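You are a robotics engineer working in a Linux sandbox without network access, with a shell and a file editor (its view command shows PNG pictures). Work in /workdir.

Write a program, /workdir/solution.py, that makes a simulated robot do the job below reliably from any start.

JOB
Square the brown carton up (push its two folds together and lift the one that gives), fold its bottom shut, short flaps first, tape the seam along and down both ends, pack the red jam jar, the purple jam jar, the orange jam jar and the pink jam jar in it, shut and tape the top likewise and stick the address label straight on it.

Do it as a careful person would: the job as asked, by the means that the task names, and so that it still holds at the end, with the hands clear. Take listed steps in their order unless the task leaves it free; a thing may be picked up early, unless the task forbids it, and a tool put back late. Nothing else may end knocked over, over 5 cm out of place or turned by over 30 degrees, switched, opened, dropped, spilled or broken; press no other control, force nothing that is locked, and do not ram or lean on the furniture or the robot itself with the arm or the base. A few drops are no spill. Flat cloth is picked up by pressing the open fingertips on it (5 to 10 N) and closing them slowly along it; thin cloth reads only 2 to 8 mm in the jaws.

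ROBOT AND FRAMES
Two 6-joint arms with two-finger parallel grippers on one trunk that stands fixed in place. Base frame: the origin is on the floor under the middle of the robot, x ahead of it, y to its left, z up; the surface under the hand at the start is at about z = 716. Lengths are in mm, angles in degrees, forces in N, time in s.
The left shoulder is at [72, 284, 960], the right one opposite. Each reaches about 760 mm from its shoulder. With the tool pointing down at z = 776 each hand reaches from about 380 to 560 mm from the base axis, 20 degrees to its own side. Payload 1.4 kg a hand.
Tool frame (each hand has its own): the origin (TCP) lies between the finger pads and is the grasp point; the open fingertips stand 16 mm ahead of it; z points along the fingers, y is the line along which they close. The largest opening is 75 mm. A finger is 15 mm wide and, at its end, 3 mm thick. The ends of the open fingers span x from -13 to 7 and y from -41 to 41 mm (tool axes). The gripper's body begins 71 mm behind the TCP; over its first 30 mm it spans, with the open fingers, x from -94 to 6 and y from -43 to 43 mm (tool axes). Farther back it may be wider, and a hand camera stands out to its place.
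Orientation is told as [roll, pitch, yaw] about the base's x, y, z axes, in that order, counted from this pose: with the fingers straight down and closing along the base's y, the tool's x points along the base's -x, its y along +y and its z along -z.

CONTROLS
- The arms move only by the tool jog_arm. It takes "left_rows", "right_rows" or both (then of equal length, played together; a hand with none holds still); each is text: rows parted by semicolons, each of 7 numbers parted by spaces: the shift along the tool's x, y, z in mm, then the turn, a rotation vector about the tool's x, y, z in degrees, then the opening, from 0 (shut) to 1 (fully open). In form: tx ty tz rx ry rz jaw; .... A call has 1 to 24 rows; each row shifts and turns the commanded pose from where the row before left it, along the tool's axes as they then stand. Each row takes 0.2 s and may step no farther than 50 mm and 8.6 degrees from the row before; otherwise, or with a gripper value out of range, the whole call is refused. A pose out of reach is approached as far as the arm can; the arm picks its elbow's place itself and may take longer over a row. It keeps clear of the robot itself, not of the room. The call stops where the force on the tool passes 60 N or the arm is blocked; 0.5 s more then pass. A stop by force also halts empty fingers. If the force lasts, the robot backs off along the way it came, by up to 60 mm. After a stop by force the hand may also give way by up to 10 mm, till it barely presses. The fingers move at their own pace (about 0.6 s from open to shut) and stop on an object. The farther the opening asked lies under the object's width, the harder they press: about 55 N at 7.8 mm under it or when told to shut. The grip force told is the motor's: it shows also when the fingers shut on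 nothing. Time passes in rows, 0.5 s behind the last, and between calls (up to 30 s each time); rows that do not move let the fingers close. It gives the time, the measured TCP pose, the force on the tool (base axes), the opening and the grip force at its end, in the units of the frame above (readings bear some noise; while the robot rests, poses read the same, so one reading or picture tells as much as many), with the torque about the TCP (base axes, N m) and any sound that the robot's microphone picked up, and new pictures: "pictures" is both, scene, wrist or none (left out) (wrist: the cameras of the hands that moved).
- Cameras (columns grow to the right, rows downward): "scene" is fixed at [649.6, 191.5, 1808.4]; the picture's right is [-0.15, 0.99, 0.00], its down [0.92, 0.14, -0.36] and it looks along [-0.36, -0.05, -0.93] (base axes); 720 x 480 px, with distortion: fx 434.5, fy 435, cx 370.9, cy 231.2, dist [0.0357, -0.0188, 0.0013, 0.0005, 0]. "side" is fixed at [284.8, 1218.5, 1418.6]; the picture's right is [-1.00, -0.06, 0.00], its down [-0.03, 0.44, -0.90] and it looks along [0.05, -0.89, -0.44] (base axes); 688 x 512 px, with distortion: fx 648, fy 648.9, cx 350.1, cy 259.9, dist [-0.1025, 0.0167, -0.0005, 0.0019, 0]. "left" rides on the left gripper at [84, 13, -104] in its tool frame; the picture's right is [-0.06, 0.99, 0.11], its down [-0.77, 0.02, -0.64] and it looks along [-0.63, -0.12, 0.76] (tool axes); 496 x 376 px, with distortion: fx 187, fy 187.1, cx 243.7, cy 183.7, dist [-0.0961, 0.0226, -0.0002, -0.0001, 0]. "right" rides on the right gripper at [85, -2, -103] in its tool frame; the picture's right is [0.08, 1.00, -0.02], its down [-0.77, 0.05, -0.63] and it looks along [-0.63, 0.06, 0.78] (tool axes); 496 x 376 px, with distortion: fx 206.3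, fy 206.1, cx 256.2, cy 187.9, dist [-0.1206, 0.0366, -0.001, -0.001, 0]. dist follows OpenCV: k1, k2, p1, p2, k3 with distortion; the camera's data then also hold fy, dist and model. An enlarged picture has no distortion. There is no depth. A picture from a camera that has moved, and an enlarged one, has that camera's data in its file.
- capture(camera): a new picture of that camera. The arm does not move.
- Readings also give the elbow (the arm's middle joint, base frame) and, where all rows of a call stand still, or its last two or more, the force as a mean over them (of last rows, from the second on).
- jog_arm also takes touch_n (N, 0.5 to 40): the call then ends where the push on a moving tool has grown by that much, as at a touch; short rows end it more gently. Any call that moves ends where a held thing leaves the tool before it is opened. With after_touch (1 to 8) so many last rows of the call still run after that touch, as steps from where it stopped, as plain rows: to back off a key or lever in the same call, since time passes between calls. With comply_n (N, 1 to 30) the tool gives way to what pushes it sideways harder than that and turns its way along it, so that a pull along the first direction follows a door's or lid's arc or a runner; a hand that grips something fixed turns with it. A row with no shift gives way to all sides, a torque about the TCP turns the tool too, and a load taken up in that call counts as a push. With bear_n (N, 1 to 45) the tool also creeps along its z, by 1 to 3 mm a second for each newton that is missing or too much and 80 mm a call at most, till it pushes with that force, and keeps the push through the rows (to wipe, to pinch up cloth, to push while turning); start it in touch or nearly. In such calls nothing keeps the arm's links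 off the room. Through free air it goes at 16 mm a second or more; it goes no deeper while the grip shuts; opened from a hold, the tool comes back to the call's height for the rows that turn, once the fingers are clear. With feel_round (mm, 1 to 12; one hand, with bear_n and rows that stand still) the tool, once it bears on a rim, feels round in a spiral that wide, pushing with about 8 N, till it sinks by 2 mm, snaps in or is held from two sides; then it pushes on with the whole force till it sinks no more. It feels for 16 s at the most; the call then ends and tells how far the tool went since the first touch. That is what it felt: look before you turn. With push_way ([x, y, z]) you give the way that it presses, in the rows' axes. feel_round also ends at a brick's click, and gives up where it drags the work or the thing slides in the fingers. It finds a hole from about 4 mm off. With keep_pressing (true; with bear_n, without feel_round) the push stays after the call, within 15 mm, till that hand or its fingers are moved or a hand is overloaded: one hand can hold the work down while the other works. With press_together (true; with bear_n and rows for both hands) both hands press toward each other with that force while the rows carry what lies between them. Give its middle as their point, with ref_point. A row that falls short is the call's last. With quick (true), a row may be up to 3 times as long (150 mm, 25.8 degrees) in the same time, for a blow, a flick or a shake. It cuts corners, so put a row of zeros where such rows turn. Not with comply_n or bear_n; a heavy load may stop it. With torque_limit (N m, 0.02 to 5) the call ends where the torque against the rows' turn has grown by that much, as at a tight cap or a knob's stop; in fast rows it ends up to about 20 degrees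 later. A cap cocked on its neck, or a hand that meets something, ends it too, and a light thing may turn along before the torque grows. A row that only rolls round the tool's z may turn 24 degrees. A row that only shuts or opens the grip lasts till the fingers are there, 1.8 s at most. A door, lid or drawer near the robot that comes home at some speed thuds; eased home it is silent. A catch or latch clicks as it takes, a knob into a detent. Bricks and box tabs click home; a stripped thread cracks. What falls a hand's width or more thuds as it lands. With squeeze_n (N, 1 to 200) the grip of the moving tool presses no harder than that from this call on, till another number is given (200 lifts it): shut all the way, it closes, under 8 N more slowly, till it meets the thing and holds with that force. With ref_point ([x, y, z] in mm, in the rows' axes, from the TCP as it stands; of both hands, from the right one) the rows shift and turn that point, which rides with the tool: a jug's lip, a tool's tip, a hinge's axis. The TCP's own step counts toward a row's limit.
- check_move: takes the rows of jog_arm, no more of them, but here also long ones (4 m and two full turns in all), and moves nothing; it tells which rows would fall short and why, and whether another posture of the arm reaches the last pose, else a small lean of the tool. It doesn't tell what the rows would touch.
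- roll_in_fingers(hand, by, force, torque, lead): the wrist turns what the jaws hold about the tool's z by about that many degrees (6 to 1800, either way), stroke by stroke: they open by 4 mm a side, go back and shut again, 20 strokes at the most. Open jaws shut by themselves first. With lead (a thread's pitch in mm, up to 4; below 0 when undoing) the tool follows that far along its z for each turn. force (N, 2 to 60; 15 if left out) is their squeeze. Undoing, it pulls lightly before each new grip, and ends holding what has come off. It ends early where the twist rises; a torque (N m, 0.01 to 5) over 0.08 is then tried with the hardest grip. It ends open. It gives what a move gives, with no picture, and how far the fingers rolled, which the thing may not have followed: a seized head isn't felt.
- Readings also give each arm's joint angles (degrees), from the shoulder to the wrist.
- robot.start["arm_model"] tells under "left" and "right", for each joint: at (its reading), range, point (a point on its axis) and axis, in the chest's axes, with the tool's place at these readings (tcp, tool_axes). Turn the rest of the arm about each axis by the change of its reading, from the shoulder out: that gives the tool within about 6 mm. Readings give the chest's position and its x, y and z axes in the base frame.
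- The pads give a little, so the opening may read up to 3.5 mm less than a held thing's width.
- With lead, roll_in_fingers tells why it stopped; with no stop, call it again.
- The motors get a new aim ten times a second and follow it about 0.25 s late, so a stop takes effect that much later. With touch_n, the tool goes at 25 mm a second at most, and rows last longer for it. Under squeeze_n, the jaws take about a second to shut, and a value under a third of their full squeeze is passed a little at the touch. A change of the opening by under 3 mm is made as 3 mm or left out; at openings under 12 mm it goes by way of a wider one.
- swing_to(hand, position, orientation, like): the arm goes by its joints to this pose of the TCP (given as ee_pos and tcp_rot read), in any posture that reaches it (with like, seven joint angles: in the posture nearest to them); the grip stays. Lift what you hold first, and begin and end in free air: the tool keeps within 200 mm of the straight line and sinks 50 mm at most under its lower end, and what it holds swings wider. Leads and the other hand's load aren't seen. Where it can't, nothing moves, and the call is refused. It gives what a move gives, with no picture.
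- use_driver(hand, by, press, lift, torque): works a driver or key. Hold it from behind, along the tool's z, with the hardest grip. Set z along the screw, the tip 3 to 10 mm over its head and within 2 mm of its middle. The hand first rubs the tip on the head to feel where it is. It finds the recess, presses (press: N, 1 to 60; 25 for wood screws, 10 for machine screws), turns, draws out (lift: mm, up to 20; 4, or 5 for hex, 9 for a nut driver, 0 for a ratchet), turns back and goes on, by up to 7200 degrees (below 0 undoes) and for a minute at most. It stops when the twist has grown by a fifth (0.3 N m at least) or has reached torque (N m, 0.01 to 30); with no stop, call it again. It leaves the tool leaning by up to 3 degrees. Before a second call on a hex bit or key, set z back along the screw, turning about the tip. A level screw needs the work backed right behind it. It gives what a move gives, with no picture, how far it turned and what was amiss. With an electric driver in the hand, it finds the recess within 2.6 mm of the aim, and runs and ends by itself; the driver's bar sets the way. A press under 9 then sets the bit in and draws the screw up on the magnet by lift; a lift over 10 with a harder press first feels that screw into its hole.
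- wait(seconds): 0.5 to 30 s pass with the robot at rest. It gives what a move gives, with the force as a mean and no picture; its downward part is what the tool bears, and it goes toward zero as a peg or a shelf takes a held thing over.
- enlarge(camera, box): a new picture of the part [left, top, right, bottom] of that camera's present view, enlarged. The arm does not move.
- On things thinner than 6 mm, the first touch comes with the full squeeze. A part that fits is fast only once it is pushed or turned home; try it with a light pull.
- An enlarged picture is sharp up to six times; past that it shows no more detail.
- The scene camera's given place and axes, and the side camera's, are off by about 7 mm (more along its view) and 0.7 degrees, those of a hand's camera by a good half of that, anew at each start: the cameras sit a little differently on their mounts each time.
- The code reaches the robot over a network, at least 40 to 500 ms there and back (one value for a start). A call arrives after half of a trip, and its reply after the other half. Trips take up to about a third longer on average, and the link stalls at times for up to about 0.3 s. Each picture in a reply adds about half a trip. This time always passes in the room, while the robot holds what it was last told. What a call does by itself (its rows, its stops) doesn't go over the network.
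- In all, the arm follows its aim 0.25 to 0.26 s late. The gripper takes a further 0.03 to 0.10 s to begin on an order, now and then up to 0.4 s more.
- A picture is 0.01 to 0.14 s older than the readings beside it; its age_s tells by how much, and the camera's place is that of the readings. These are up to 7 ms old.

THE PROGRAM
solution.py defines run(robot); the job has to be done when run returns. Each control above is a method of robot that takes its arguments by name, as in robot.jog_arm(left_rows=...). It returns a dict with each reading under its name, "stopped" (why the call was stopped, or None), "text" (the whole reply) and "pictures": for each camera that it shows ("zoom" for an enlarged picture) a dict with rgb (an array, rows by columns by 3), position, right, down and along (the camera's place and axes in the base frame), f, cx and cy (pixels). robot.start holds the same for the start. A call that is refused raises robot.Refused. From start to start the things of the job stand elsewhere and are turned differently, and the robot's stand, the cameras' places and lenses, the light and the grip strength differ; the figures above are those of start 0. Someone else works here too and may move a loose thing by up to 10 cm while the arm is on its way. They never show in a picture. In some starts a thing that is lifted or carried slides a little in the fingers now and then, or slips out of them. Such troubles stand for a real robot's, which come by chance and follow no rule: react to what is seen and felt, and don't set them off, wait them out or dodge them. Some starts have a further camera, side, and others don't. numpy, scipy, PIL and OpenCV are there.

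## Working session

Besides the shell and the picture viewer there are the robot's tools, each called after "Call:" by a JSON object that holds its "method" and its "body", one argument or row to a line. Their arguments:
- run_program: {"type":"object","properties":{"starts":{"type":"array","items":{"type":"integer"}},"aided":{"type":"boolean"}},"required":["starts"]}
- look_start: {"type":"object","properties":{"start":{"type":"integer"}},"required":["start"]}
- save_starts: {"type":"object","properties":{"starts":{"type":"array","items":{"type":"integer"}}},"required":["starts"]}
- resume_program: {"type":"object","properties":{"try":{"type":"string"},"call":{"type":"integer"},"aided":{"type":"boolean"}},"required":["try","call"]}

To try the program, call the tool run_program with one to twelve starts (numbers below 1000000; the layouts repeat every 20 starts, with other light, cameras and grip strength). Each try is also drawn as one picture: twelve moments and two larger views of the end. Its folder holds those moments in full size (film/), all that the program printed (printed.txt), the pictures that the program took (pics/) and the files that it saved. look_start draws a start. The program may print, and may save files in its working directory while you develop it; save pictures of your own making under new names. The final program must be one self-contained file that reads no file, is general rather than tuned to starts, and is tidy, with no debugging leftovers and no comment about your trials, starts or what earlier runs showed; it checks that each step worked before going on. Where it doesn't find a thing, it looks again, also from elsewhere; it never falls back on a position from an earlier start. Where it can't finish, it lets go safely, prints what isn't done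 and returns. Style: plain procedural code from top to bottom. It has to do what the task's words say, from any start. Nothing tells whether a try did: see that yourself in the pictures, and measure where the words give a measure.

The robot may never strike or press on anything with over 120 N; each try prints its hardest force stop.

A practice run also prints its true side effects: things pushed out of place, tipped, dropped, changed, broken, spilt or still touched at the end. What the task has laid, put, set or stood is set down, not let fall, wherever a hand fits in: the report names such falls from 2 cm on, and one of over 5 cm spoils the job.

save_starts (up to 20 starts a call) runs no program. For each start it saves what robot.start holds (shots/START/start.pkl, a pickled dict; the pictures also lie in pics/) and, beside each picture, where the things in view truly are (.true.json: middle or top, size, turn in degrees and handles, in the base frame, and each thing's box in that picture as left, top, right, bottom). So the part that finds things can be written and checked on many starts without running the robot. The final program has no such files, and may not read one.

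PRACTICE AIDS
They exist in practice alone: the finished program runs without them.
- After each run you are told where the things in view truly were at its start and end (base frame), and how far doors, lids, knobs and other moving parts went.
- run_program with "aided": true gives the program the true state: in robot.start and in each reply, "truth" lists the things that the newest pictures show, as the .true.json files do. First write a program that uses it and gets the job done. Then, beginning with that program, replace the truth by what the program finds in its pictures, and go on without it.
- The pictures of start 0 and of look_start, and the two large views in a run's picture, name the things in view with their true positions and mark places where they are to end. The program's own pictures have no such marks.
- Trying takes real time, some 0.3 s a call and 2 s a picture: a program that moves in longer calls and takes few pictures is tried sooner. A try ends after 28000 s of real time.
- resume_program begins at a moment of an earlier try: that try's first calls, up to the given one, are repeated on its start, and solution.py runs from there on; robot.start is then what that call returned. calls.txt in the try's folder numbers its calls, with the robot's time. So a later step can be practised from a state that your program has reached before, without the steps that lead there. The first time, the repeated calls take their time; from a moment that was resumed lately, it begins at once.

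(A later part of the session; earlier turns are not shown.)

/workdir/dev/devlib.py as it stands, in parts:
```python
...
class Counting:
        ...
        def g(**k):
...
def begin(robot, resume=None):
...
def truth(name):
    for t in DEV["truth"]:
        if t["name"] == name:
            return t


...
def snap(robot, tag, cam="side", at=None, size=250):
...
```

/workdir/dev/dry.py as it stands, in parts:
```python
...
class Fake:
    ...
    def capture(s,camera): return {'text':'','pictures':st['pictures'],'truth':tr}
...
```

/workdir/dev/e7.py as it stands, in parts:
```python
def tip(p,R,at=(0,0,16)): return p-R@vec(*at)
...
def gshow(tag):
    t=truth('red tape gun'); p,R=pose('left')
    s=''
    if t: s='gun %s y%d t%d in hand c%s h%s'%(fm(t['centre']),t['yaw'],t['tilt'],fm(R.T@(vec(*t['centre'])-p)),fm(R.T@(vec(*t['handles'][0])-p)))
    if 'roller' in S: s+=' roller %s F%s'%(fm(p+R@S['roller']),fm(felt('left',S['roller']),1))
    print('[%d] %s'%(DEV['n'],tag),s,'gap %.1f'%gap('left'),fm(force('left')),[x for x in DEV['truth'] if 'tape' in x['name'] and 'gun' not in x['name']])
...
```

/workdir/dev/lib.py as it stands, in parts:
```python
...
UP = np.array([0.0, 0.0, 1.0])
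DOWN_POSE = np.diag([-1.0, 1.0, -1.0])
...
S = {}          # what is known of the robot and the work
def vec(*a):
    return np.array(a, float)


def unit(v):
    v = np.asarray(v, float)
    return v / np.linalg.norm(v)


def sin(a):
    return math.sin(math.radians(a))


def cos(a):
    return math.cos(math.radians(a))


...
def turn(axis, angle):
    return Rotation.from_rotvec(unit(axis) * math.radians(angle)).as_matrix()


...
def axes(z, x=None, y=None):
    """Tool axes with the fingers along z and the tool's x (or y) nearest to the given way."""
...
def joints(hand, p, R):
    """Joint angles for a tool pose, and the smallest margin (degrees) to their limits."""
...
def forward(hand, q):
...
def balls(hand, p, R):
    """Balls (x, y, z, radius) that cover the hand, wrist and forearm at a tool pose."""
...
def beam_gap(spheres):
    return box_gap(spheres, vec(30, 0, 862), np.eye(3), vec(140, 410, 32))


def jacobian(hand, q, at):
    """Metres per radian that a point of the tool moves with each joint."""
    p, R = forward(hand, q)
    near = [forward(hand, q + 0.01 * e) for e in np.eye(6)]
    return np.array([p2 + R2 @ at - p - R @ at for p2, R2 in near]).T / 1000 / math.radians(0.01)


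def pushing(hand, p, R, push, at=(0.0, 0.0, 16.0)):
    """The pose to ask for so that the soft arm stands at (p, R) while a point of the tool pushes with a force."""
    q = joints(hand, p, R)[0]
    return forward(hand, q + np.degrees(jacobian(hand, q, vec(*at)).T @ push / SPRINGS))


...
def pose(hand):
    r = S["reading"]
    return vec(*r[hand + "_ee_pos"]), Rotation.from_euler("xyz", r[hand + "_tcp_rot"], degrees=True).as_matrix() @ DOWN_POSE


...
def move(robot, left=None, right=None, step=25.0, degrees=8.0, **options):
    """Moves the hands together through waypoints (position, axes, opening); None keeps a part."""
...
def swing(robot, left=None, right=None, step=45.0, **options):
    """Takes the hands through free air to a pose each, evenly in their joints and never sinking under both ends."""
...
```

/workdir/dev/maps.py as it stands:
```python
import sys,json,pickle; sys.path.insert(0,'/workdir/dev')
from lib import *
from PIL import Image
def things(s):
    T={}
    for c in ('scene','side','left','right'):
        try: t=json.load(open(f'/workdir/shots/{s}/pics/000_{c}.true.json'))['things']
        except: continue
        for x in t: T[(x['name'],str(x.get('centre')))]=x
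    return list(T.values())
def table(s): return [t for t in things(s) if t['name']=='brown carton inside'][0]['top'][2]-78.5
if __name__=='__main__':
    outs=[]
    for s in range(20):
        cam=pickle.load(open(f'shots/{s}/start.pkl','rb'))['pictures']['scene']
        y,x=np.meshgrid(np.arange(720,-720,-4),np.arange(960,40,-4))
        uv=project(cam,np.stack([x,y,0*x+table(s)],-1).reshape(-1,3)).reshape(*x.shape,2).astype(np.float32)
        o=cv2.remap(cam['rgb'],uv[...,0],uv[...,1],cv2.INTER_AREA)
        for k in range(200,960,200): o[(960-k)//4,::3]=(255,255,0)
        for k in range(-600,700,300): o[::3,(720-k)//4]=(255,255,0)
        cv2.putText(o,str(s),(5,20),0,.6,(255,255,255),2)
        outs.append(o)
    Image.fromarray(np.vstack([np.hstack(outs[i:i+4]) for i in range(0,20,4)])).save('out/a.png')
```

Call:
{"method": "run_program", "body": {
  "starts": [8],
  "aided": true
}}

```text
start 8: the program ran to its end; ended at 28 s after 15 calls; force stops 0; side effects: jam gun is still touched; picture: runs/021_start8/film.png
truly, at the start (base frame, mm): brown carton middle [490.0, 56.0, 728.0], turned -92.0 degrees; jam jar middle [404.0, -410.0, 764.0], turned 81.0 degrees; brown carton inside top [448.0, 58.0, 805.0], turned -92.0 degrees; jam jar middle [425.0, -314.0, 764.0], turned 14.0 degrees; jam jar middle [522.0, -363.0, 764.0], turned -23.0 degrees; jam jar middle [469.0, -422.0, 764.0], turned -18.0 degrees; address label middle [417.0, 453.0, 802.0], turned -76.0 degrees; hand towel middle [326.0, -770.0, 887.0], its own corners [[190.0, -1007.0, 887.0], [488.0, -983.0, 887.0], [457.0, -541.0, 887.0], [159.0, -565.0, 887.0]], 100% lying open; soap bar drawer middle [352.0, -704.0, 782.0], slid to 0.0 (shut 0.0, open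 270.0); label feeder middle [442.0, 459.0, 764.0], turned -76.0 degrees; red tape gun middle [457.0, 305.0, 755.0], turned -5.0 degrees; jar tray middle [469.0, -369.0, 733.0], turned -112.0 degrees; brown carton left bottom flap middle [408.0, 84.0, 735.0], turned to 0.0 degrees (shut 90.0, open 0.0)
truly, at the end (base frame, mm): jam jar middle [404.0, -410.0, 764.0], turned 81.0 degrees; brown carton inside top [448.0, 58.0, 805.0], turned -92.0 degrees; jam jar middle [425.0, -314.0, 764.0], turned 14.0 degrees; jam jar middle [522.0, -363.0, 764.0], turned -23.0 degrees; jam jar middle [469.0, -422.0, 764.0], turned -18.0 degrees; address label middle [417.0, 453.0, 802.0], turned -76.0 degrees; red tape gun middle [389.0, -40.0, 922.0], turned -154.0 degrees; hand towel middle [326.0, -770.0, 887.0], its own corners [[190.0, -1007.0, 887.0], [488.0, -983.0, 887.0], [457.0, -541.0, 887.0], [159.0, -565.0, 887.0]], 100% lying open; soap bar drawer middle [352.0, -704.0, 782.0], slid to 0.0 (shut 0.0, open 270.0); brown carton back bottom flap middle [398.0, -91.0, 737.0], turned to 0.0 degrees (shut 90.0, open 0.0); brown carton back wall middle [485.0, -94.0, 737.0], turned to 178.0 degrees (shut 90.0, open 0.0); brown carton right bottom flap middle [401.0, -116.0, 731.0], turned to -0.0 degrees (shut 90.0, open 0.0); brown carton front bottom flap middle [404.0, 59.0, 728.0], turned to 0.0 degrees (shut 90.0, open 0.0); brown carton left bottom flap middle [408.0, 84.0, 735.0], turned to 0.0 degrees (shut 90.0, open 0.0); brown carton right wall middle [484.0, -119.0, 731.0], turned to 2.0 degrees (shut 90.0, open 0.0); brown carton left wall middle [491.0, 81.0, 735.0], turned to 2.0 degrees (shut 90.0, open 0.0)
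truly, parts that move: soap bar drawer slides from 0 (shut) to 270 (open) mm: 0 at the start, 0 to 0 on the way, 0 at the end; brown carton left bottom flap turns from 90 (shut) to 0 (open) degrees: 0 at the start, 0 to 0 on the way, 0 at the end; brown carton left wall turns from 90 (shut) to 0 (open) degrees: 2 at the start, 2 to 2 on the way, 2 at the end; brown carton front bottom flap turns from 90 (shut) to 0 (open) degrees: 0 at the start, 0 to 0 on the way, 0 at the end; brown carton left top flap turns from 90 (shut) to 0 (open) degrees: 0 at the start, 0 to 0 on the way, 0 at the end; brown carton front top flap turns from 90 (shut) to 0 (open) degrees: 0 at the start, 0 to 0 on the way, 0 at the end; brown carton back bottom flap turns from 90 (shut) to 0 (open) degrees: 0 at the start, 0 to 0 on the way, 0 at the end; brown carton back wall turns from 90 (shut) to 0 (open) degrees: 178 at the start, 178 to 178 on the way, 178 at the end
[3] gripped gun (458,302,757) y-8 t2 in hand c(-66,15,5) h(27,2,-10) gap 21.8 (-0,-0,0) []
[4] lifted gun (440,302,765) y-8 t4 in hand c(-64,15,7) h(29,3,-10) gap 21.8 (-0,-0,-4) []
[6] turned gun (465,280,755) y52 t0 in hand c(-61,12,6) h(32,1,-10) gap 52.9 (-1,0,1) []
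[9] above gun (465,280,755) y52 t0 in hand c(25,-12,77) h(-68,-2,61) gap 52.9 (2,-1,-0) []
[11] gripped gun (469,277,756) y49 t1 in hand c(44,-9,1) h(-48,3,-16) gap 21.8 (-2,-1,1) []
[12] lifted gun (460,270,884) y49 t4 in hand c(42,-9,2) h(-51,3,-14) roller (581,357,872) F(-1.3,-1.6,3.3) gap 21.8 (0,-1,-5) []
[13] upright gun (389,-40,922) y-154 t88 in hand c(41,-23,9) h(-50,-13,-17) roller (395,-4,772) F(-0.7,0.6,5.7) gap 21.8 (1,-0,-2) []
```

```bash
cd /workdir && ./v 2 700
```

```text
(no output)
```

View /workdir/out/a.png

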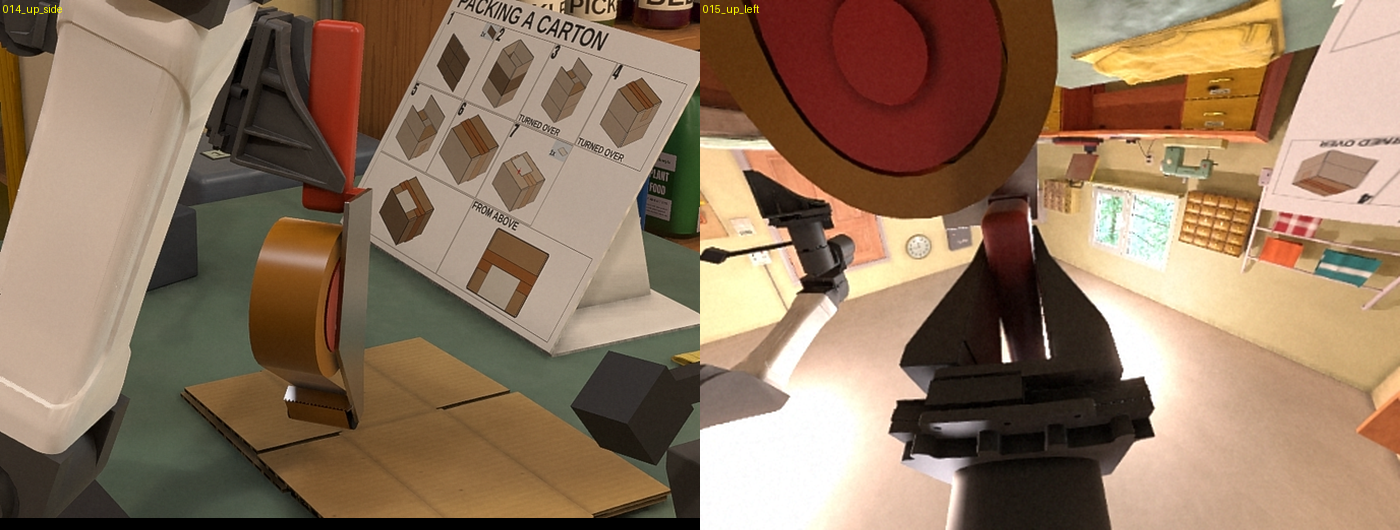

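```bash
cd /workdir && python3 - <<'E'
s=open('dev/e7.py').read()
open('dev/g.py','w').write(s[:s.index('def run')])
E
cat > dev/e8.py <<'E'
def run(robot):
    robot=begin(robot,('021_start8',13))
    Rg=S['Rg']
    t=vec(cos(35),sin(35),0)
    def at(roller,beta,F=(0,0,0)):
        gx=-UP*sin(beta)-t*cos(beta); gy=UP*cos(beta)-t*sin(beta); R=np.column_stack([gx,gy,np.cross(gx,gy)])@Rg
        return pushing('left',*pushing('left',roller-R@S['roller'],R,UP*4,(60,0,0)),vec(*F),S['roller'])
    r0=vec(425,-10,750)
    RR=axes(-UP*cos(25)+vec(0,1,0)*sin(25),x=vec(-1,0,0)); pr=vec(450,-150,730)
    swing(robot,right=(tip(pr+UP*50,RR),RR,0.0))
    move(robot,left=at(r0+UP*20,80),right=[(tip(pr,RR),),pushing('right',tip(pr,RR),RR,-UP*20)],step=15); gshow('above')
    move(robot,left=[at(r0,80),at(r0,80,-UP*6)],step=6); gshow('down')
    for s in (40,80):
        move(robot,left=at(r0+t*s,80,-UP*6),step=6); gshow('roll')
    snap(robot,'rolled','side',r0+t*60+UP*20,130)
    move(robot,left=at(r0+t*125+UP*20,80),step=6); gshow('span')
    snap(robot,'span','side',r0+t*60+UP*20,130)
    snap(robot,'span','right')
    move(robot,left=[at(r0+t*125+UP*20,b) for b in range(85,146,5)],step=12); gshow('tipped')
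    snap(robot,'tipped','right')
    move(robot,left=at(r0+t*150+UP*15,145),step=6); gshow('pulled')
    move(robot,left=[at(r0+t*150+UP*(15+145-b),b) for b in range(140,79,-5)],step=12); gshow('away')
    snap(robot,'away','side',r0+t*60+UP*20,130)
    snap(robot,'away','right')
E
./mk dev/g.py dev/e8.py && python3 dev/dry.py 8
```

```text
   !! LIMIT call 23 left 25 / 26 [395.3 -44.7 884.8] [-52.1  43.3 141.2 -96.   84.5  56.8] -8.0
   !! BEAM call 23 left 25 / 26 -1
   !! LIMIT call 26 left 4 / 5 [416.4 -30.2 881.3] [-47.5  44.7 140.3 -96.7  89.1  57.3] -8.7
   !! BEAM call 26 left 0 / 5 2
   !! LIMIT call 27 left 0 / 26 [419.8 -28.1 891.6] [-46.5  41.3 140.9 -93.6  90.4  54.9] -5.6
dry time 36
```

```bash
cd /workdir && sed -i 's/r0=vec(425,-10,750)/r0=vec(455,-20,750)/; s/range(85,146,5)/range(85,141,5)/; s/UP\*15,145)/UP*15,140)/; s/pr=vec(450,-150,730)/pr=vec(470,-170,730)/' dev/e8.py && ./mk dev/g.py dev/e8.py && python3 dev/dry.py 8
```

```text
dry time 34
```

Call:
{"method": "resume_program", "body": {
  "try": "021_start8",
  "call": 13,
  "aided": true
}}

```text
start 8: the program ran to its end; ended at 61 s after 16 calls; force stops 0; side effects: jam carton back is still touched; jam gun is still touched; picture: runs/022_start8/film.png
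truly, at the start (base frame, mm): brown carton middle [490.0, 56.0, 728.0], turned -92.0 degrees; jam jar middle [404.0, -410.0, 764.0], turned 81.0 degrees; brown carton inside top [448.0, 58.0, 805.0], turned -92.0 degrees; jam jar middle [425.0, -314.0, 764.0], turned 14.0 degrees; jam jar middle [522.0, -363.0, 764.0], turned -23.0 degrees; jam jar middle [469.0, -422.0, 764.0], turned -18.0 degrees; address label middle [417.0, 453.0, 802.0], turned -76.0 degrees; hand towel middle [326.0, -770.0, 887.0], its own corners [[190.0, -1007.0, 887.0], [488.0, -983.0, 887.0], [457.0, -541.0, 887.0], [159.0, -565.0, 887.0]], 100% lying open; soap bar drawer middle [352.0, -704.0, 782.0], slid to 0.0 (shut 0.0, open 270.0); label feeder middle [442.0, 459.0, 764.0], turned -76.0 degrees; red tape gun middle [457.0, 305.0, 755.0], turned -5.0 degrees; jar tray middle [469.0, -369.0, 733.0], turned -112.0 degrees; brown carton left bottom flap middle [408.0, 84.0, 735.0], turned to 0.0 degrees (shut 90.0, open 0.0)
truly, at the end (base frame, mm): brown carton middle [490.0, 56.0, 732.0], turned -92.0 degrees; jam jar middle [404.0, -410.0, 764.0], turned 81.0 degrees; brown carton inside top [448.0, 55.0, 808.0], turned -92.0 degrees; jam jar middle [425.0, -314.0, 764.0], turned 14.0 degrees; jam jar middle [522.0, -363.0, 764.0], turned -23.0 degrees; jam jar middle [469.0, -422.0, 764.0], turned -18.0 degrees; address label middle [417.0, 453.0, 802.0], turned -76.0 degrees; brown carton right wall middle [484.0, -119.0, 728.0], turned to 2.0 degrees (shut 90.0, open 0.0); red tape gun middle [556.0, 44.0, 982.0], turned -97.0 degrees; brown carton back wall middle [485.0, -94.0, 736.0], turned to 178.0 degrees (shut 90.0, open 0.0); brown carton right bottom flap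 middle [401.0, -116.0, 728.0], turned to 0.0 degrees (shut 90.0, open 0.0); brown carton back bottom flap middle [398.0, -91.0, 736.0], turned to 0.0 degrees (shut 90.0, open 0.0); brown carton right top flap middle [566.0, -122.0, 728.0], turned to 0.0 degrees (shut 90.0, open 0.0); brown carton back top flap middle [571.0, -97.0, 736.0], turned to 0.0 degrees (shut 90.0, open 0.0); jar tray middle [469.0, -369.0, 733.0], turned -112.0 degrees; brown carton front bottom flap middle [404.0, 59.0, 732.0], turned to -0.0 degrees (shut 90.0, open 0.0)
truly, parts that move: soap bar drawer slides from 0 (shut) to 270 (open) mm: 0 at the start, 0 to 0 on the way, 0 at the end; brown carton left bottom flap turns from 90 (shut) to 0 (open) degrees: 0 at the start, 0 to 0 on the way, 0 at the end; brown carton left wall turns from 90 (shut) to 0 (open) degrees: 2 at the start, 2 to 2 on the way, 2 at the end; brown carton front bottom flap turns from 90 (shut) to 0 (open) degrees: 0 at the start, 0 to 0 on the way, -0 at the end; brown carton left top flap turns from 90 (shut) to 0 (open) degrees: 0 at the start, 0 to 0 on the way, 0 at the end; brown carton front top flap turns from 90 (shut) to 0 (open) degrees: 0 at the start, 0 to 0 on the way, 0 at the end; brown carton back bottom flap turns from 90 (shut) to 0 (open) degrees: 0 at the start, 0 to 0 on the way, 0 at the end; brown carton back wall turns from 90 (shut) to 0 (open) degrees: 178 at the start, 178 to 178 on the way, 178 at the end
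[15] above gun (434,-42,919) y-103 t95 in hand c(40,-23,10) h(-52,-14,-14) roller (453,-18,767) F(-0.1,-0.1,4.5) gap 21.8 (-0,1,-4) []
[16] down gun (433,-41,898) y-104 t94 in hand c(38,-22,11) h(-54,-12,-15) roller (450,-15,744) F(-0.3,-0.7,-2.1) gap 21.8 (-0,0,2) []
[17] roll gun (458,-24,900) y-110 t95 in hand c(38,-25,12) h(-53,-15,-14) roller (475,0,745) F(-0.2,0.8,-1.8) gap 21.8 (-1,-1,2) []
[18] roll gun (493,0,900) y-110 t94 in hand c(37,-24,12) h(-53,-15,-13) roller (509,26,745) F(0.2,-0.8,-2.5) gap 21.8 (-2,1,2) []
[20] span gun (537,29,919) y-101 t95 in hand c(41,-22,12) h(-51,-13,-13) roller (556,53,768) F(-0.1,-0.3,4.2) gap 21.8 (5,-2,-5) []
[23] tipped gun (440,-31,830) y31 t92 in hand c(33,-10,5) h(-59,0,-17) roller (556,55,765) F(-4.6,-0.3,5.5) gap 21.8 (0,0,-1) []
[25] pulled gun (460,-18,829) y31 t93 in hand c(32,-10,5) h(-60,0,-18) roller (577,68,763) F(-2.8,-0.5,4.4) gap 21.8 (-0,-0,-2) []
[27] away gun (556,44,982) y-97 t95 in hand c(40,-21,11) h(-51,-13,-13) roller (577,67,831) F(0.1,-0.7,3.5) gap 21.8 (-1,-0,-5) []
```

```bash
cd /workdir && ./v 3 520
```

```text
(no output)
```

View /workdir/out/a.png

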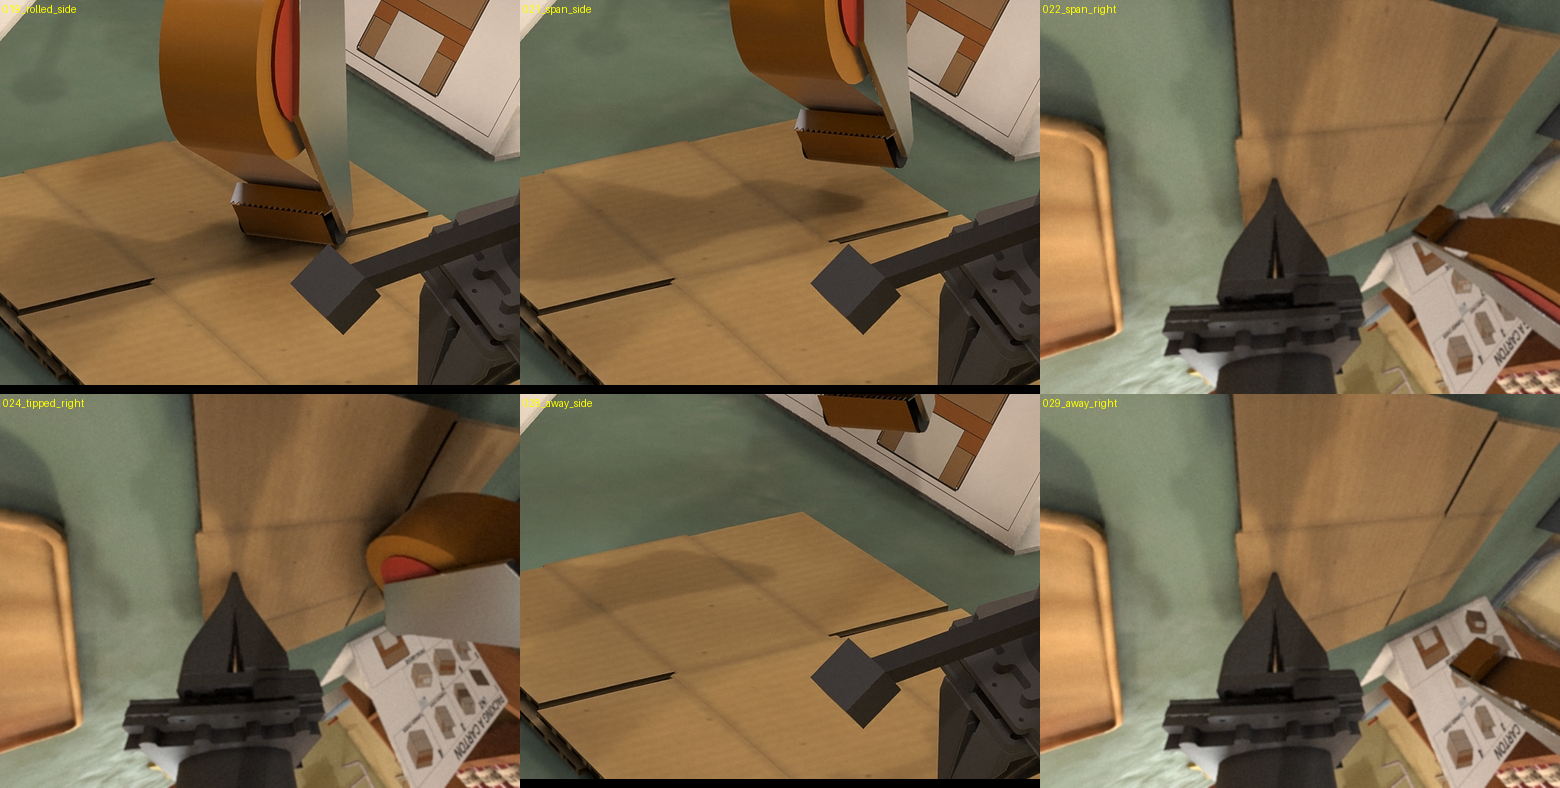

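```bash
cd /workdir && cat > dev/e9.py <<'E'
def run(robot):
    robot=begin(robot,('021_start8',13))
    rng=np.random.default_rng(1)
    swing(robot,right=(vec(330,-400,1050),DOWN_POSE))
    q0=joints('left',*S['aim']['left'][:2])[0]
    def ok(q):
        p,R=forward('left',q); b=balls('left',p,R); r=p+R@S['roller']
        return joints('left',p,R)[1]>6 and beam_gap(b)>40 and (b[:,2]-b[:,3]).min()>800 and r[2]>790 and 260<r[0]<620 and -120<r[1]<380 and 260<p[0]<650 and -120<p[1]<450 and p[2]<1200
    n=0
    while n<90:
        q=q0+rng.normal(size=6)*vec(14,14,18,25,25,40)*(rng.random(6)<.7)
        if not all(ok(q0+(q-q0)*k) for k in (.3,.6,1)) or np.abs(q-q0).max()<5: continue
        swing(robot,left=forward('left',q)); q0=q; n+=1
E
./mk dev/g.py dev/e9.py && python3 dev/dry.py 8
```

```text
   !! LIMIT call 14 right 5 / 6 [ 330. -400. 1050.] [-17.7  15.1  71.2  93.6  90.  -17.7] -5.6
dry time 176
```

Call:
{"method": "resume_program", "body": {
  "try": "021_start8",
  "call": 13,
  "aided": true
}}

```text
start 8: the program ran to its end; ended at 175 s after 91 calls; force stops 0; side effects: jam gun is still touched; picture: runs/023_start8/film.png
truly, at the start (base frame, mm): brown carton middle [490.0, 56.0, 728.0], turned -92.0 degrees; jam jar middle [404.0, -410.0, 764.0], turned 81.0 degrees; brown carton inside top [448.0, 58.0, 805.0], turned -92.0 degrees; jam jar middle [425.0, -314.0, 764.0], turned 14.0 degrees; jam jar middle [522.0, -363.0, 764.0], turned -23.0 degrees; jam jar middle [469.0, -422.0, 764.0], turned -18.0 degrees; address label middle [417.0, 453.0, 802.0], turned -76.0 degrees; hand towel middle [326.0, -770.0, 887.0], its own corners [[190.0, -1007.0, 887.0], [488.0, -983.0, 887.0], [457.0, -541.0, 887.0],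 [159.0, -565.0, 887.0]], 100% lying open; soap bar drawer middle [352.0, -704.0, 782.0], slid to 0.0 (shut 0.0, open 270.0); label feeder middle [442.0, 459.0, 764.0], turned -76.0 degrees; red tape gun middle [457.0, 305.0, 755.0], turned -5.0 degrees; jar tray middle [469.0, -369.0, 733.0], turned -112.0 degrees; brown carton left bottom flap middle [408.0, 84.0, 735.0], turned to 0.0 degrees (shut 90.0, open 0.0)
truly, at the end (base frame, mm): brown carton middle [490.0, 56.0, 728.0], turned -92.0 degrees; jam jar middle [404.0, -410.0, 764.0], turned 81.0 degrees; brown carton inside top [448.0, 58.0, 805.0], turned -92.0 degrees; jam jar middle [425.0, -314.0, 764.0], turned 14.0 degrees; jam jar middle [522.0, -363.0, 764.0], turned -23.0 degrees; jam jar middle [469.0, -422.0, 764.0], turned -18.0 degrees; address label middle [417.0, 453.0, 802.0], turned -76.0 degrees; red tape gun middle [355.0, 277.0, 902.0], turned 131.0 degrees; label feeder middle [442.0, 459.0, 764.0], turned -76.0 degrees; brown carton left bottom flap middle [408.0, 84.0, 735.0], turned to 0.0 degrees (shut 90.0, open 0.0); brown carton front bottom flap middle [404.0, 59.0, 728.0], turned to 0.0 degrees (shut 90.0, open 0.0); brown carton left wall middle [491.0, 81.0, 735.0], turned to 2.0 degrees (shut 90.0, open 0.0); hand towel middle [326.0, -770.0, 887.0], its own corners [[190.0, -1007.0, 887.0], [488.0, -983.0, 887.0], [457.0, -541.0, 887.0], [159.0, -565.0, 887.0]], 100% lying open; jar tray middle [469.0, -369.0, 733.0], turned -112.0 degrees; soap bar drawer middle [352.0, -704.0, 782.0], slid to 0.0 (shut 0.0, open 270.0); brown carton left top flap middle [573.0, 78.0, 735.0], turned to 0.0 degrees (shut 90.0, open 0.0)
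truly, parts that move: soap bar drawer slides from 0 (shut) to 270 (open) mm: 0 at the start, 0 to 0 on the way, 0 at the end; brown carton left bottom flap turns from 90 (shut) to 0 (open) degrees: 0 at the start, 0 to 0 on the way, 0 at the end; brown carton back bottom flap turns from 90 (shut) to 0 (open) degrees: 0 at the start, 0 to 0 on the way, 0 at the end; brown carton back wall turns from 90 (shut) to 0 (open) degrees: 178 at the start, 178 to 178 on the way, 178 at the end; brown carton right bottom flap turns from 90 (shut) to 0 (open) degrees: -0 at the start, -0 to -0 on the way, -0 at the end; brown carton front bottom flap turns from 90 (shut) to 0 (open) degrees: 0 at the start, 0 to 0 on the way, 0 at the end; brown carton right wall turns from 90 (shut) to 0 (open) degrees: 2 at the start, 2 to 2 on the way, 2 at the end; brown carton left wall turns from 90 (shut) to 0 (open) degrees: 2 at the start, 2 to 2 on the way, 2 at the end
   !! LIMIT call 14 right 5 / 6 [ 330. -400. 1050.] [-17.7  15.1  71.2  93.6  90.  -17.7] -5.6
   [14] right hand out of reach, approached as far as the arm can: row 5 (row 5: joint 4 at its end (1 is at the shoulder); short by 23.0
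```

```bash
cd /workdir && cat > dev/fit1.py <<'E'
import sys,json; sys.path.insert(0,'/workdir/dev')
from lib import *
from scipy.optimize import least_squares
np.set_printoptions(precision=2,suppress=True,linewidth=170)
D=[]
for l in open('runs/023_start8/truth.jsonl'):
    d=json.loads(l); t=[t for t in d['truth'] if t['name']=='red tape gun']
    if not t: continue
    S['reading']=d['r']; q=joints('left',*pose('left'))[0]
    D.append((q,vec(*t[0]['centre']),vec(*t[0]['handles'][0]),t[0]['tilt']))
print(len(D))
def torque(q):
    tau=jacobian('left',q,vec(65,-15,8)).T@vec(0,0,-4.2)+jacobian('left',q,vec(-36,0,-100)).T@vec(0,0,-7)+jacobian('left',q,vec(-44,0,-166.3)).T@vec(0,0,-6)
    fore=q[1]+q[2]-13.76
    tau[2]+=8*.16*sin(fore); tau[1]+=8*(.16*sin(fore)+.264*sin(q[1]))+12*.14*sin(q[1])
    return tau
Q=np.array([d[0] for d in D]); T=np.array([torque(q) for q in Q]); dQ=np.sign(np.round(np.diff(Q,axis=0,prepend=Q[:1])))
def fit(feats,name,show=False):
    F=np.stack(feats,0) if feats else np.zeros((0,*Q.shape)); k=len(feats)
    def res(x):
        e=(x[9:].reshape(k,1,6)*F).sum(0); out=[]
        for (q,c,h,tl),dq in zip(D,e):
            p,R=forward('left',q+dq)
            out+=[*(p+R@x[:3]-c),*(p+R@x[3:6]-h),(math.degrees(math.acos((R@unit(x[6:9]))[2]))-tl)]
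        return np.r_[out,x[9:]*.05]
    r=least_squares(res,np.r_[42,-15,5,-50,0,-14,.17,0,-1,np.zeros(6*k)])
    print(name,'rms',np.sqrt((r.fun[:7*len(D)]**2).mean()),r.x[:9]); print(r.x[9:].reshape(k,6))
    return r
one=np.ones_like(Q)
fit([],'none'); fit([one],'offs'); fit([one,T],'flex')
r=fit([one,T,np.tanh(T/.1)],'lash'); r=fit([one,T,np.tanh(T/.1),Q/57.3],'gain'); r=fit([one,T,np.tanh(T/.1),dQ],'dir')
E
python3 dev/fit1.py
```

```text
91
none rms 4.813271964903213 [ 45.33 -16.72   5.87 -45.88  -6.11 -19.16   7.44   1.57 -27.66]
[]
offs rms 2.569539250418046 [ 43.31 -14.03   3.07 -48.29  -1.23 -19.46   8.46   1.14 -33.9 ]
[[-1.75 -1.55  1.6  -2.01 -2.97  0.01]]
flex rms 2.117477527731056 [  44.42  -13.75    6.59  -47.27   -0.41  -15.29  152.57   16.96 -635.96]
[[-1.36 -3.53  3.82 -2.56 -2.76 -0.11]
 [-0.    0.15 -0.23  0.25  0.2   1.28]]
lash rms 2.099262650822686 [  44.34  -14.28    6.54  -47.26   -0.39  -15.34  198.09   20.87 -824.08]
[[-1.37 -2.    1.87 -1.23 -2.73  0.08]
 [ 0.    0.15 -0.22  0.25 -0.4  -0.04]
 [-0.   -1.54  1.83 -1.29  0.36  0.67]]
gain rms 1.2849834811912182 [  45.91  -12.52    7.39  -45.83    0.21  -14.59   86.41    8.63 -364.93]
[[-1.29 -1.78  1.35 -1.56 -4.05  0.01]
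 [-0.    0.12 -0.15  0.56  0.18  0.63]
 [-0.   -1.36  1.35 -1.59  0.11  0.01]
 [ 1.53  0.65  0.18  0.8   0.95  0.42]]
dir rms 2.078711099692416 [  44.23  -14.3     6.41  -47.37   -0.45  -15.51   44.37    4.75 -184.44]
[[-1.39 -1.94  1.82 -1.24 -2.76 -0.01]
 [ 0.    0.15 -0.22  0.25 -0.46  0.17]
 [-0.   -1.53  1.86 -1.3   0.35  0.68]
 [ 0.04  0.05 -0.01  0.1   0.05  0.35]]
```

```bash
cd /workdir && cat > dev/e8.py <<'E'
def run(robot):
    robot=begin(robot,('022_start8',15))
    Rg=S['Rg']
    t=vec(cos(35),sin(35),0)
    def at(roller,beta,F=(0,0,0)):
        gx=-UP*sin(beta)-t*cos(beta); gy=UP*cos(beta)-t*sin(beta); R=turn(t,-3.3)@np.column_stack([gx,gy,np.cross(gx,gy)])@Rg
        return pushing('left',*pushing('left',roller-R@S['roller'],R,UP*4,(60,0,0)),vec(*F),S['roller'])
    r0=vec(430,10,748)
    move(robot,left=at(r0+UP*20,80),step=15); gshow('above')
    move(robot,left=[at(r0,80),at(r0,80,-UP*4)],step=6); gshow('down')
    for s,b,F in ((0,80,4),(30,80,14),(60,40,4),(90,40,12)):
        move(robot,left=[at(r0+t*s,b,-UP*F),at(r0+t*(s+30),b,-UP*F)],step=8); gshow('roll')
    snap(robot,'rolled','side',r0+t*60+UP*20,130)
    robot.capture(camera='side')
    move(robot,left=[at(r0+t*120+UP*3,40),at(r0+t*165+UP*20,40)],step=6); gshow('span')
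    move(robot,left=[at(r0+t*165+UP*20,b) for b in range(45,96,5)],step=12); gshow('tipped')
    snap(robot,'span','side',r0+t*100+UP*20,130)
    move(robot,left=[at(r0+t*165+UP*20,b) for b in range(100,141,5)],step=12); gshow('tipped')
    snap(robot,'tipped','side',r0+t*100+UP*20,130)
    move(robot,left=at(r0+t*190+UP*15,140),step=6); gshow('pulled')
    move(robot,left=[at(r0+t*190+UP*(15+145-b),b) for b in range(140,79,-5)],step=12); gshow('away')
    snap(robot,'away','side',r0+t*100+UP*20,130)
E
./mk dev/g.py dev/e8.py && python3 dev/dry.py 8
```

```text
   !! LIMIT call 28 left 17 / 18 [436.7   8.5 900.7] [ -39.    41.5  144.  -100.    98.3   52.3] -12.0
   !! LIMIT call 30 left 0 / 5 [440.9  11.4 899.9] [-38.1  41.8 143.6 -99.9  99.2  52.3] -11.9
   !! LIMIT call 31 left 0 / 25 [457.6  23.2 901.8] [-34.5  41.7 142.1 -98.5 102.7  52.5] -10.5
dry time 45
```

Call:
{"method": "resume_program", "body": {
  "try": "022_start8",
  "call": 15,
  "aided": true
}}

```text
start 8: the program ran to its end; ended at 69 s after 17 calls; force stops 0; side effects: jam carton back is still touched; jam gun is still touched; picture: runs/024_start8/film.png
truly, at the start (base frame, mm): brown carton middle [490.0, 56.0, 728.0], turned -92.0 degrees; jam jar middle [404.0, -410.0, 764.0], turned 81.0 degrees; brown carton inside top [448.0, 58.0, 805.0], turned -92.0 degrees; jam jar middle [425.0, -314.0, 764.0], turned 14.0 degrees; jam jar middle [522.0, -363.0, 764.0], turned -23.0 degrees; jam jar middle [469.0, -422.0, 764.0], turned -18.0 degrees; address label middle [417.0, 453.0, 802.0], turned -76.0 degrees; hand towel middle [326.0, -770.0, 887.0], its own corners [[190.0, -1007.0, 887.0], [488.0, -983.0, 887.0], [457.0, -541.0, 887.0], [159.0, -565.0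, 887.0]], 100% lying open; soap bar drawer middle [352.0, -704.0, 782.0], slid to 0.0 (shut 0.0, open 270.0); label feeder middle [442.0, 459.0, 764.0], turned -76.0 degrees; red tape gun middle [457.0, 305.0, 755.0], turned -5.0 degrees; jar tray middle [469.0, -369.0, 733.0], turned -112.0 degrees; brown carton left bottom flap middle [408.0, 84.0, 735.0], turned to 0.0 degrees (shut 90.0, open 0.0)
truly, at the end (base frame, mm): brown carton middle [490.0, 56.0, 732.0], turned -92.0 degrees; jam jar middle [404.0, -410.0, 764.0], turned 81.0 degrees; brown carton inside top [448.0, 55.0, 808.0], turned -92.0 degrees; jam jar middle [425.0, -314.0, 764.0], turned 14.0 degrees; jam jar middle [522.0, -363.0, 764.0], turned -23.0 degrees; jam jar middle [469.0, -422.0, 764.0], turned -18.0 degrees; address label middle [417.0, 453.0, 802.0], turned -76.0 degrees; brown carton right wall middle [484.0, -119.0, 728.0], turned to 2.0 degrees (shut 90.0, open 0.0); red tape gun middle [461.0, 32.0, 848.0], turned 28.0 degrees; brown carton back wall middle [485.0, -94.0, 736.0], turned to 178.0 degrees (shut 90.0, open 0.0); brown carton right bottom flap middle [401.0, -116.0, 728.0], turned to 0.0 degrees (shut 90.0, open 0.0); brown carton back bottom flap middle [398.0, -91.0, 736.0], turned to 0.0 degrees (shut 90.0, open 0.0); brown carton right top flap middle [566.0, -122.0, 728.0], turned to 0.0 degrees (shut 90.0, open 0.0); brown carton back top flap middle [571.0, -97.0, 736.0], turned to 0.0 degrees (shut 90.0, open 0.0); brown carton left bottom flap middle [408.0, 84.0, 739.0], turned to 0.0 degrees (shut 90.0, open 0.0); brown carton front bottom flap middle [404.0, 59.0, 732.0], turned to -0.0 degrees (shut 90.0, open 0.0)
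truly, parts that move: soap bar drawer slides from 0 (shut) to 270 (open) mm: 0 at the start, 0 to 0 on the way, 0 at the end; brown carton left bottom flap turns from 90 (shut) to 0 (open) degrees: 0 at the start, 0 to 0 on the way, 0 at the end; brown carton back bottom flap turns from 90 (shut) to 0 (open) degrees: 0 at the start, 0 to 0 on the way, 0 at the end; brown carton back wall turns from 90 (shut) to 0 (open) degrees: 178 at the start, 178 to 178 on the way, 178 at the end; brown carton right bottom flap turns from 90 (shut) to 0 (open) degrees: -0 at the start, -0 to -0 on the way, 0 at the end; brown carton front bottom flap turns from 90 (shut) to 0 (open) degrees: 0 at the start, 0 to 0 on the way, -0 at the end; brown carton right wall turns from 90 (shut) to 0 (open) degrees: 2 at the start, 2 to 2 on the way, 2 at the end; brown carton right top flap turns from 90 (shut) to 0 (open) degrees: -0 at the start, -0 to -0 on the way, 0 at the end
[16] above gun (404,-3,915) y-87 t98 in hand c(40,-22,10) h(-51,-14,-14) roller (429,14,763) F(-0.4,-0.2,4.6) gap 21.8 (3,-1,-5) []
[17] down gun (405,-4,899) y-85 t99 in hand c(37,-22,11) h(-53,-12,-15) roller (429,12,744) F(-1.1,0.8,1.1) gap 21.8 (0,0,0) []
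[18] roll gun (425,10,899) y-90 t98 in hand c(38,-23,11) h(-54,-14,-14) roller (448,27,745) F(0.0,-0.4,-0.3) gap 21.8 (-1,0,-1) []
[19] roll gun (442,20,900) y-100 t98 in hand c(34,-25,14) h(-57,-16,-13) roller (458,38,741) F(-0.5,0.6,-10.0) gap 21.8 (-3,-1,12) []
[21] roll gun (558,92,888) y-135 t98 in hand c(49,-25,18) h(-42,-16,-7) roller (501,57,757) F(0.7,2.0,-1.3) gap 21.8 (-4,-1,3) []
[22] roll gun (578,106,887) y-137 t98 in hand c(49,-26,18) h(-42,-17,-6) roller (519,73,756) F(0.7,2.1,-8.9) gap 21.8 (-2,-1,8) []
[25] span gun (622,137,901) y-134 t98 in hand c(49,-24,17) h(-42,-15,-7) roller (566,102,771) F(0.7,1.9,3.6) gap 21.8 (-4,-0,-4) []
[26] tipped gun (510,70,906) y-5 t97 in hand c(37,-19,9) h(-54,-10,-14) roller (563,105,763) F(-2.0,1.5,6.3) gap 21.8 (2,-0,-4) []
   !! LIMIT call 28 left 17 / 18 [436.7   8.5 900.7] [ -39.    41.5  144.  -100.    98.3   52.3] -12.0
   [28] left hand out of reach, approached as far as the arm can: row 15 (row 15: joint 4 at its end (1 is at the shoulder); short by 8.0 
[28] tipped gun (457,30,853) y27 t96 in hand c(33,-11,6) h(-59,-1,-17) roller (566,105,765) F(-7.7,0.6,7.9) gap 21.8 (-1,2,-2) []
   !! LIMIT call 30 left 5 / 6 [457.7  23.2 896.7] [-34.5  43.1 141.8 -99.5 102.7  52.5] -11.5
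   [30] left hand out of reach, approached as far as the arm can: row 2 (row 2: joint 4 at its end (1 is at the shoulder); short by 7.0 mm
[30] pulled gun (458,31,851) y28 t96 in hand c(32,-11,6) h(-59,-0,-17) roller (568,109,766) F(-6.6,-0.1,7.8) gap 21.8 (0,1,-4) []
   !! LIMIT call 31 left 1 / 26 [457.6  23.2 901.8] [-34.5  41.7 142.1 -98.5 102.7  52.5] -10.5
   [31] left hand out of reach, approached as far as the arm can: row 1 (row 1: joint 4 at its end (1 is at the shoulder); short by 7.0 mm
[31] away gun (461,32,848) y28 t95 in hand c(33,-11,6) h(-59,0,-17) roller (573,111,767) F(-10.1,-0.0,9.8) gap 21.8 (-0,1,-3) []
```

```bash
cd /workdir && ./v 4 390
```

```text
(no output)
```

View /workdir/out/a.png

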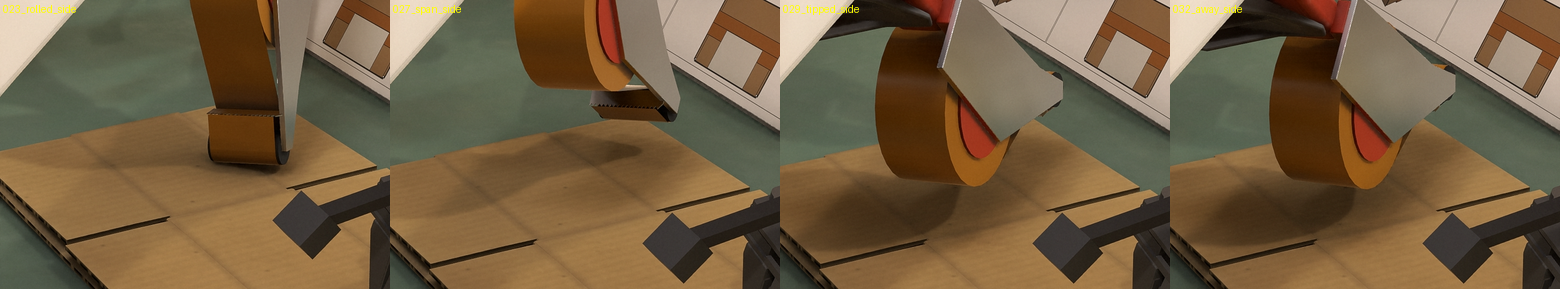

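```bash
cd /workdir && sed -i 's/turn(t,-3.3)/turn(t,3.3)/; s/range(100,141,5)/range(100,136,5)/; s/UP\*15,140)/UP*0,135)/; s/range(140,79,-5)/range(135,79,-5)/' dev/e8.py && ./mk dev/g.py dev/e8.py && python3 dev/dry.py 8
```

```text
dry time 44
```

Call:
{"method": "resume_program", "body": {
  "try": "022_start8",
  "call": 15,
  "aided": true
}}

```text
start 8: the program ran to its end; ended at 75 s after 18 calls; force stops 0; side effects: jam carton back is still touched; jam gun is still touched; picture: runs/025_start8/film.png
truly, at the start (base frame, mm): brown carton middle [490.0, 56.0, 728.0], turned -92.0 degrees; jam jar middle [404.0, -410.0, 764.0], turned 81.0 degrees; brown carton inside top [448.0, 58.0, 805.0], turned -92.0 degrees; jam jar middle [425.0, -314.0, 764.0], turned 14.0 degrees; jam jar middle [522.0, -363.0, 764.0], turned -23.0 degrees; jam jar middle [469.0, -422.0, 764.0], turned -18.0 degrees; address label middle [417.0, 453.0, 802.0], turned -76.0 degrees; hand towel middle [326.0, -770.0, 887.0], its own corners [[190.0, -1007.0, 887.0], [488.0, -983.0, 887.0], [457.0, -541.0, 887.0], [159.0, -565.0, 887.0]], 100% lying open; soap bar drawer middle [352.0, -704.0, 782.0], slid to 0.0 (shut 0.0, open 270.0); label feeder middle [442.0, 459.0, 764.0], turned -76.0 degrees; red tape gun middle [457.0, 305.0, 755.0], turned -5.0 degrees; jar tray middle [469.0, -369.0, 733.0], turned -112.0 degrees; brown carton left bottom flap middle [408.0, 84.0, 735.0], turned to 0.0 degrees (shut 90.0, open 0.0)
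truly, at the end (base frame, mm): brown carton middle [490.0, 56.0, 732.0], turned -92.0 degrees; jam jar middle [404.0, -410.0, 764.0], turned 81.0 degrees; brown carton inside top [448.0, 55.0, 808.0], turned -92.0 degrees; jam jar middle [425.0, -314.0, 764.0], turned 14.0 degrees; jam jar middle [522.0, -363.0, 764.0], turned -23.0 degrees; jam jar middle [469.0, -422.0, 764.0], turned -18.0 degrees; address label middle [417.0, 453.0, 802.0], turned -76.0 degrees; brown carton right wall middle [484.0, -119.0, 728.0], turned to 2.0 degrees (shut 90.0, open 0.0); red tape gun middle [570.0, 88.0, 979.0], turned -134.0 degrees; brown carton back wall middle [485.0, -94.0, 736.0], turned to 178.0 degrees (shut 90.0, open 0.0); brown carton right bottom flap middle [401.0, -116.0, 728.0], turned to 0.0 degrees (shut 90.0, open 0.0); brown carton back bottom flap middle [398.0, -91.0, 736.0], turned to 0.0 degrees (shut 90.0, open 0.0); brown carton right top flap middle [566.0, -122.0, 728.0], turned to 0.0 degrees (shut 90.0, open 0.0); brown carton back top flap middle [571.0, -97.0, 736.0], turned to 0.0 degrees (shut 90.0, open 0.0); jar tray middle [469.0, -369.0, 733.0], turned -112.0 degrees; brown carton front bottom flap middle [404.0, 59.0, 732.0], turned to -0.0 degrees (shut 90.0, open 0.0)
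truly, parts that move: soap bar drawer slides from 0 (shut) to 270 (open) mm: 0 at the start, 0 to 0 on the way, 0 at the end; brown carton left bottom flap turns from 90 (shut) to 0 (open) degrees: 0 at the start, 0 to 0.3 on the way, 0.3 at the end; brown carton back bottom flap turns from 90 (shut) to 0 (open) degrees: 0 at the start, 0 to 0 on the way, 0 at the end; brown carton back wall turns from 90 (shut) to 0 (open) degrees: 178 at the start, 178 to 178 on the way, 178 at the end; brown carton right bottom flap turns from 90 (shut) to 0 (open) degrees: -0 at the start, -0 to -0 on the way, 0 at the end; brown carton front bottom flap turns from 90 (shut) to 0 (open) degrees: 0 at the start, 0 to 0 on the way, -0 at the end; brown carton right wall turns from 90 (shut) to 0 (open) degrees: 2 at the start, 2 to 2 on the way, 2 at the end; brown carton right top flap turns from 90 (shut) to 0 (open) degrees: -0 at the start, -0 to -0 on the way, 0 at the end
[16] above gun (415,-20,914) y-131 t91 in hand c(41,-23,11) h(-51,-13,-14) roller (430,12,764) F(-0.8,0.9,6.2) gap 21.8 (2,-1,-4) []
[17] down gun (415,-19,899) y-121 t92 in hand c(38,-22,11) h(-53,-13,-14) roller (430,12,746) F(-0.7,0.3,0.7) gap 21.8 (-1,1,-0) []
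[18] roll gun (436,-4,899) y-126 t92 in hand c(39,-23,11) h(-52,-14,-14) roller (450,26,746) F(-0.2,0.1,0.0) gap 21.8 (-0,-0,-1) []
[19] roll gun (453,6,900) y-131 t92 in hand c(35,-24,13) h(-57,-16,-14) roller (460,37,743) F(-0.9,1.5,-9.6) gap 21.8 (-2,-1,11) []
[21] roll gun (566,82,888) y-141 t92 in hand c(50,-23,16) h(-42,-15,-8) roller (502,57,760) F(0.6,1.5,-1.6) gap 21.8 (-2,-0,2) []
[22] roll gun (585,95,886) y-143 t91 in hand c(50,-26,17) h(-42,-15,-6) roller (518,72,758) F(0.6,2.3,-9.0) gap 21.8 (-6,-1,10) []
[25] span gun (631,128,896) y-141 t91 in hand c(50,-21,16) h(-41,-12,-8) roller (567,104,768) F(0.2,1.7,3.5) gap 21.8 (-3,0,-4) []
[26] tipped gun (519,58,903) y33 t90 in hand c(38,-19,9) h(-53,-9,-15) roller (562,106,762) F(-1.6,0.7,6.1) gap 21.8 (2,-0,-4) []
[28] tipped gun (455,21,842) y34 t90 in hand c(34,-11,5) h(-58,0,-17) roller (564,106,765) F(-4.0,-0.4,5.7) gap 21.8 (0,1,-3) []
[30] pulled gun (477,32,826) y34 t90 in hand c(32,-12,6) h(-60,-0,-17) roller (587,119,749) F(-2.6,-0.5,4.5) gap 21.8 (-0,1,-3) []
[32] away gun (570,88,979) y-134 t91 in hand c(40,-22,12) h(-52,-13,-12) roller (585,120,829) F(0.1,-0.7,3.8) gap 21.8 (-3,-0,-3) []
```

```bash
cd /workdir && ./v 4 390
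```

```text
(no output)
```

View /workdir/out/a.png

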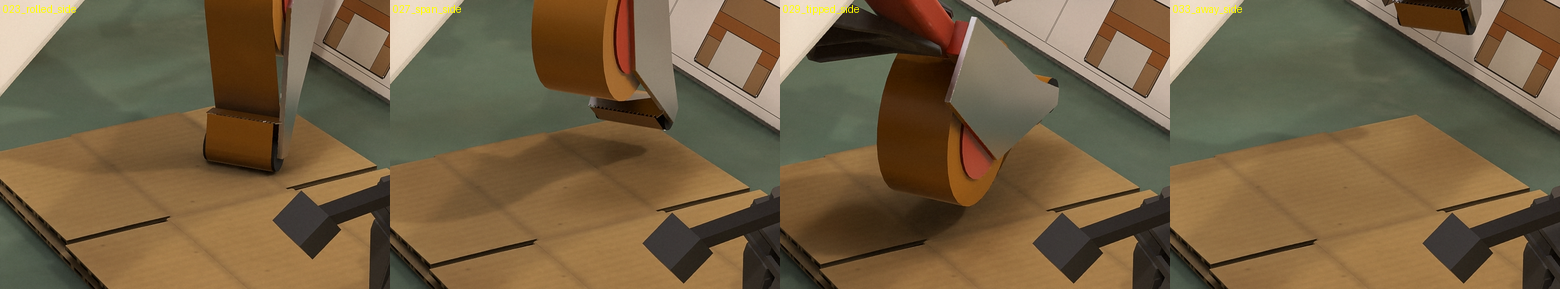

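```bash
cd /workdir && python3 dev/maps.py
```

```text
(no output)
```

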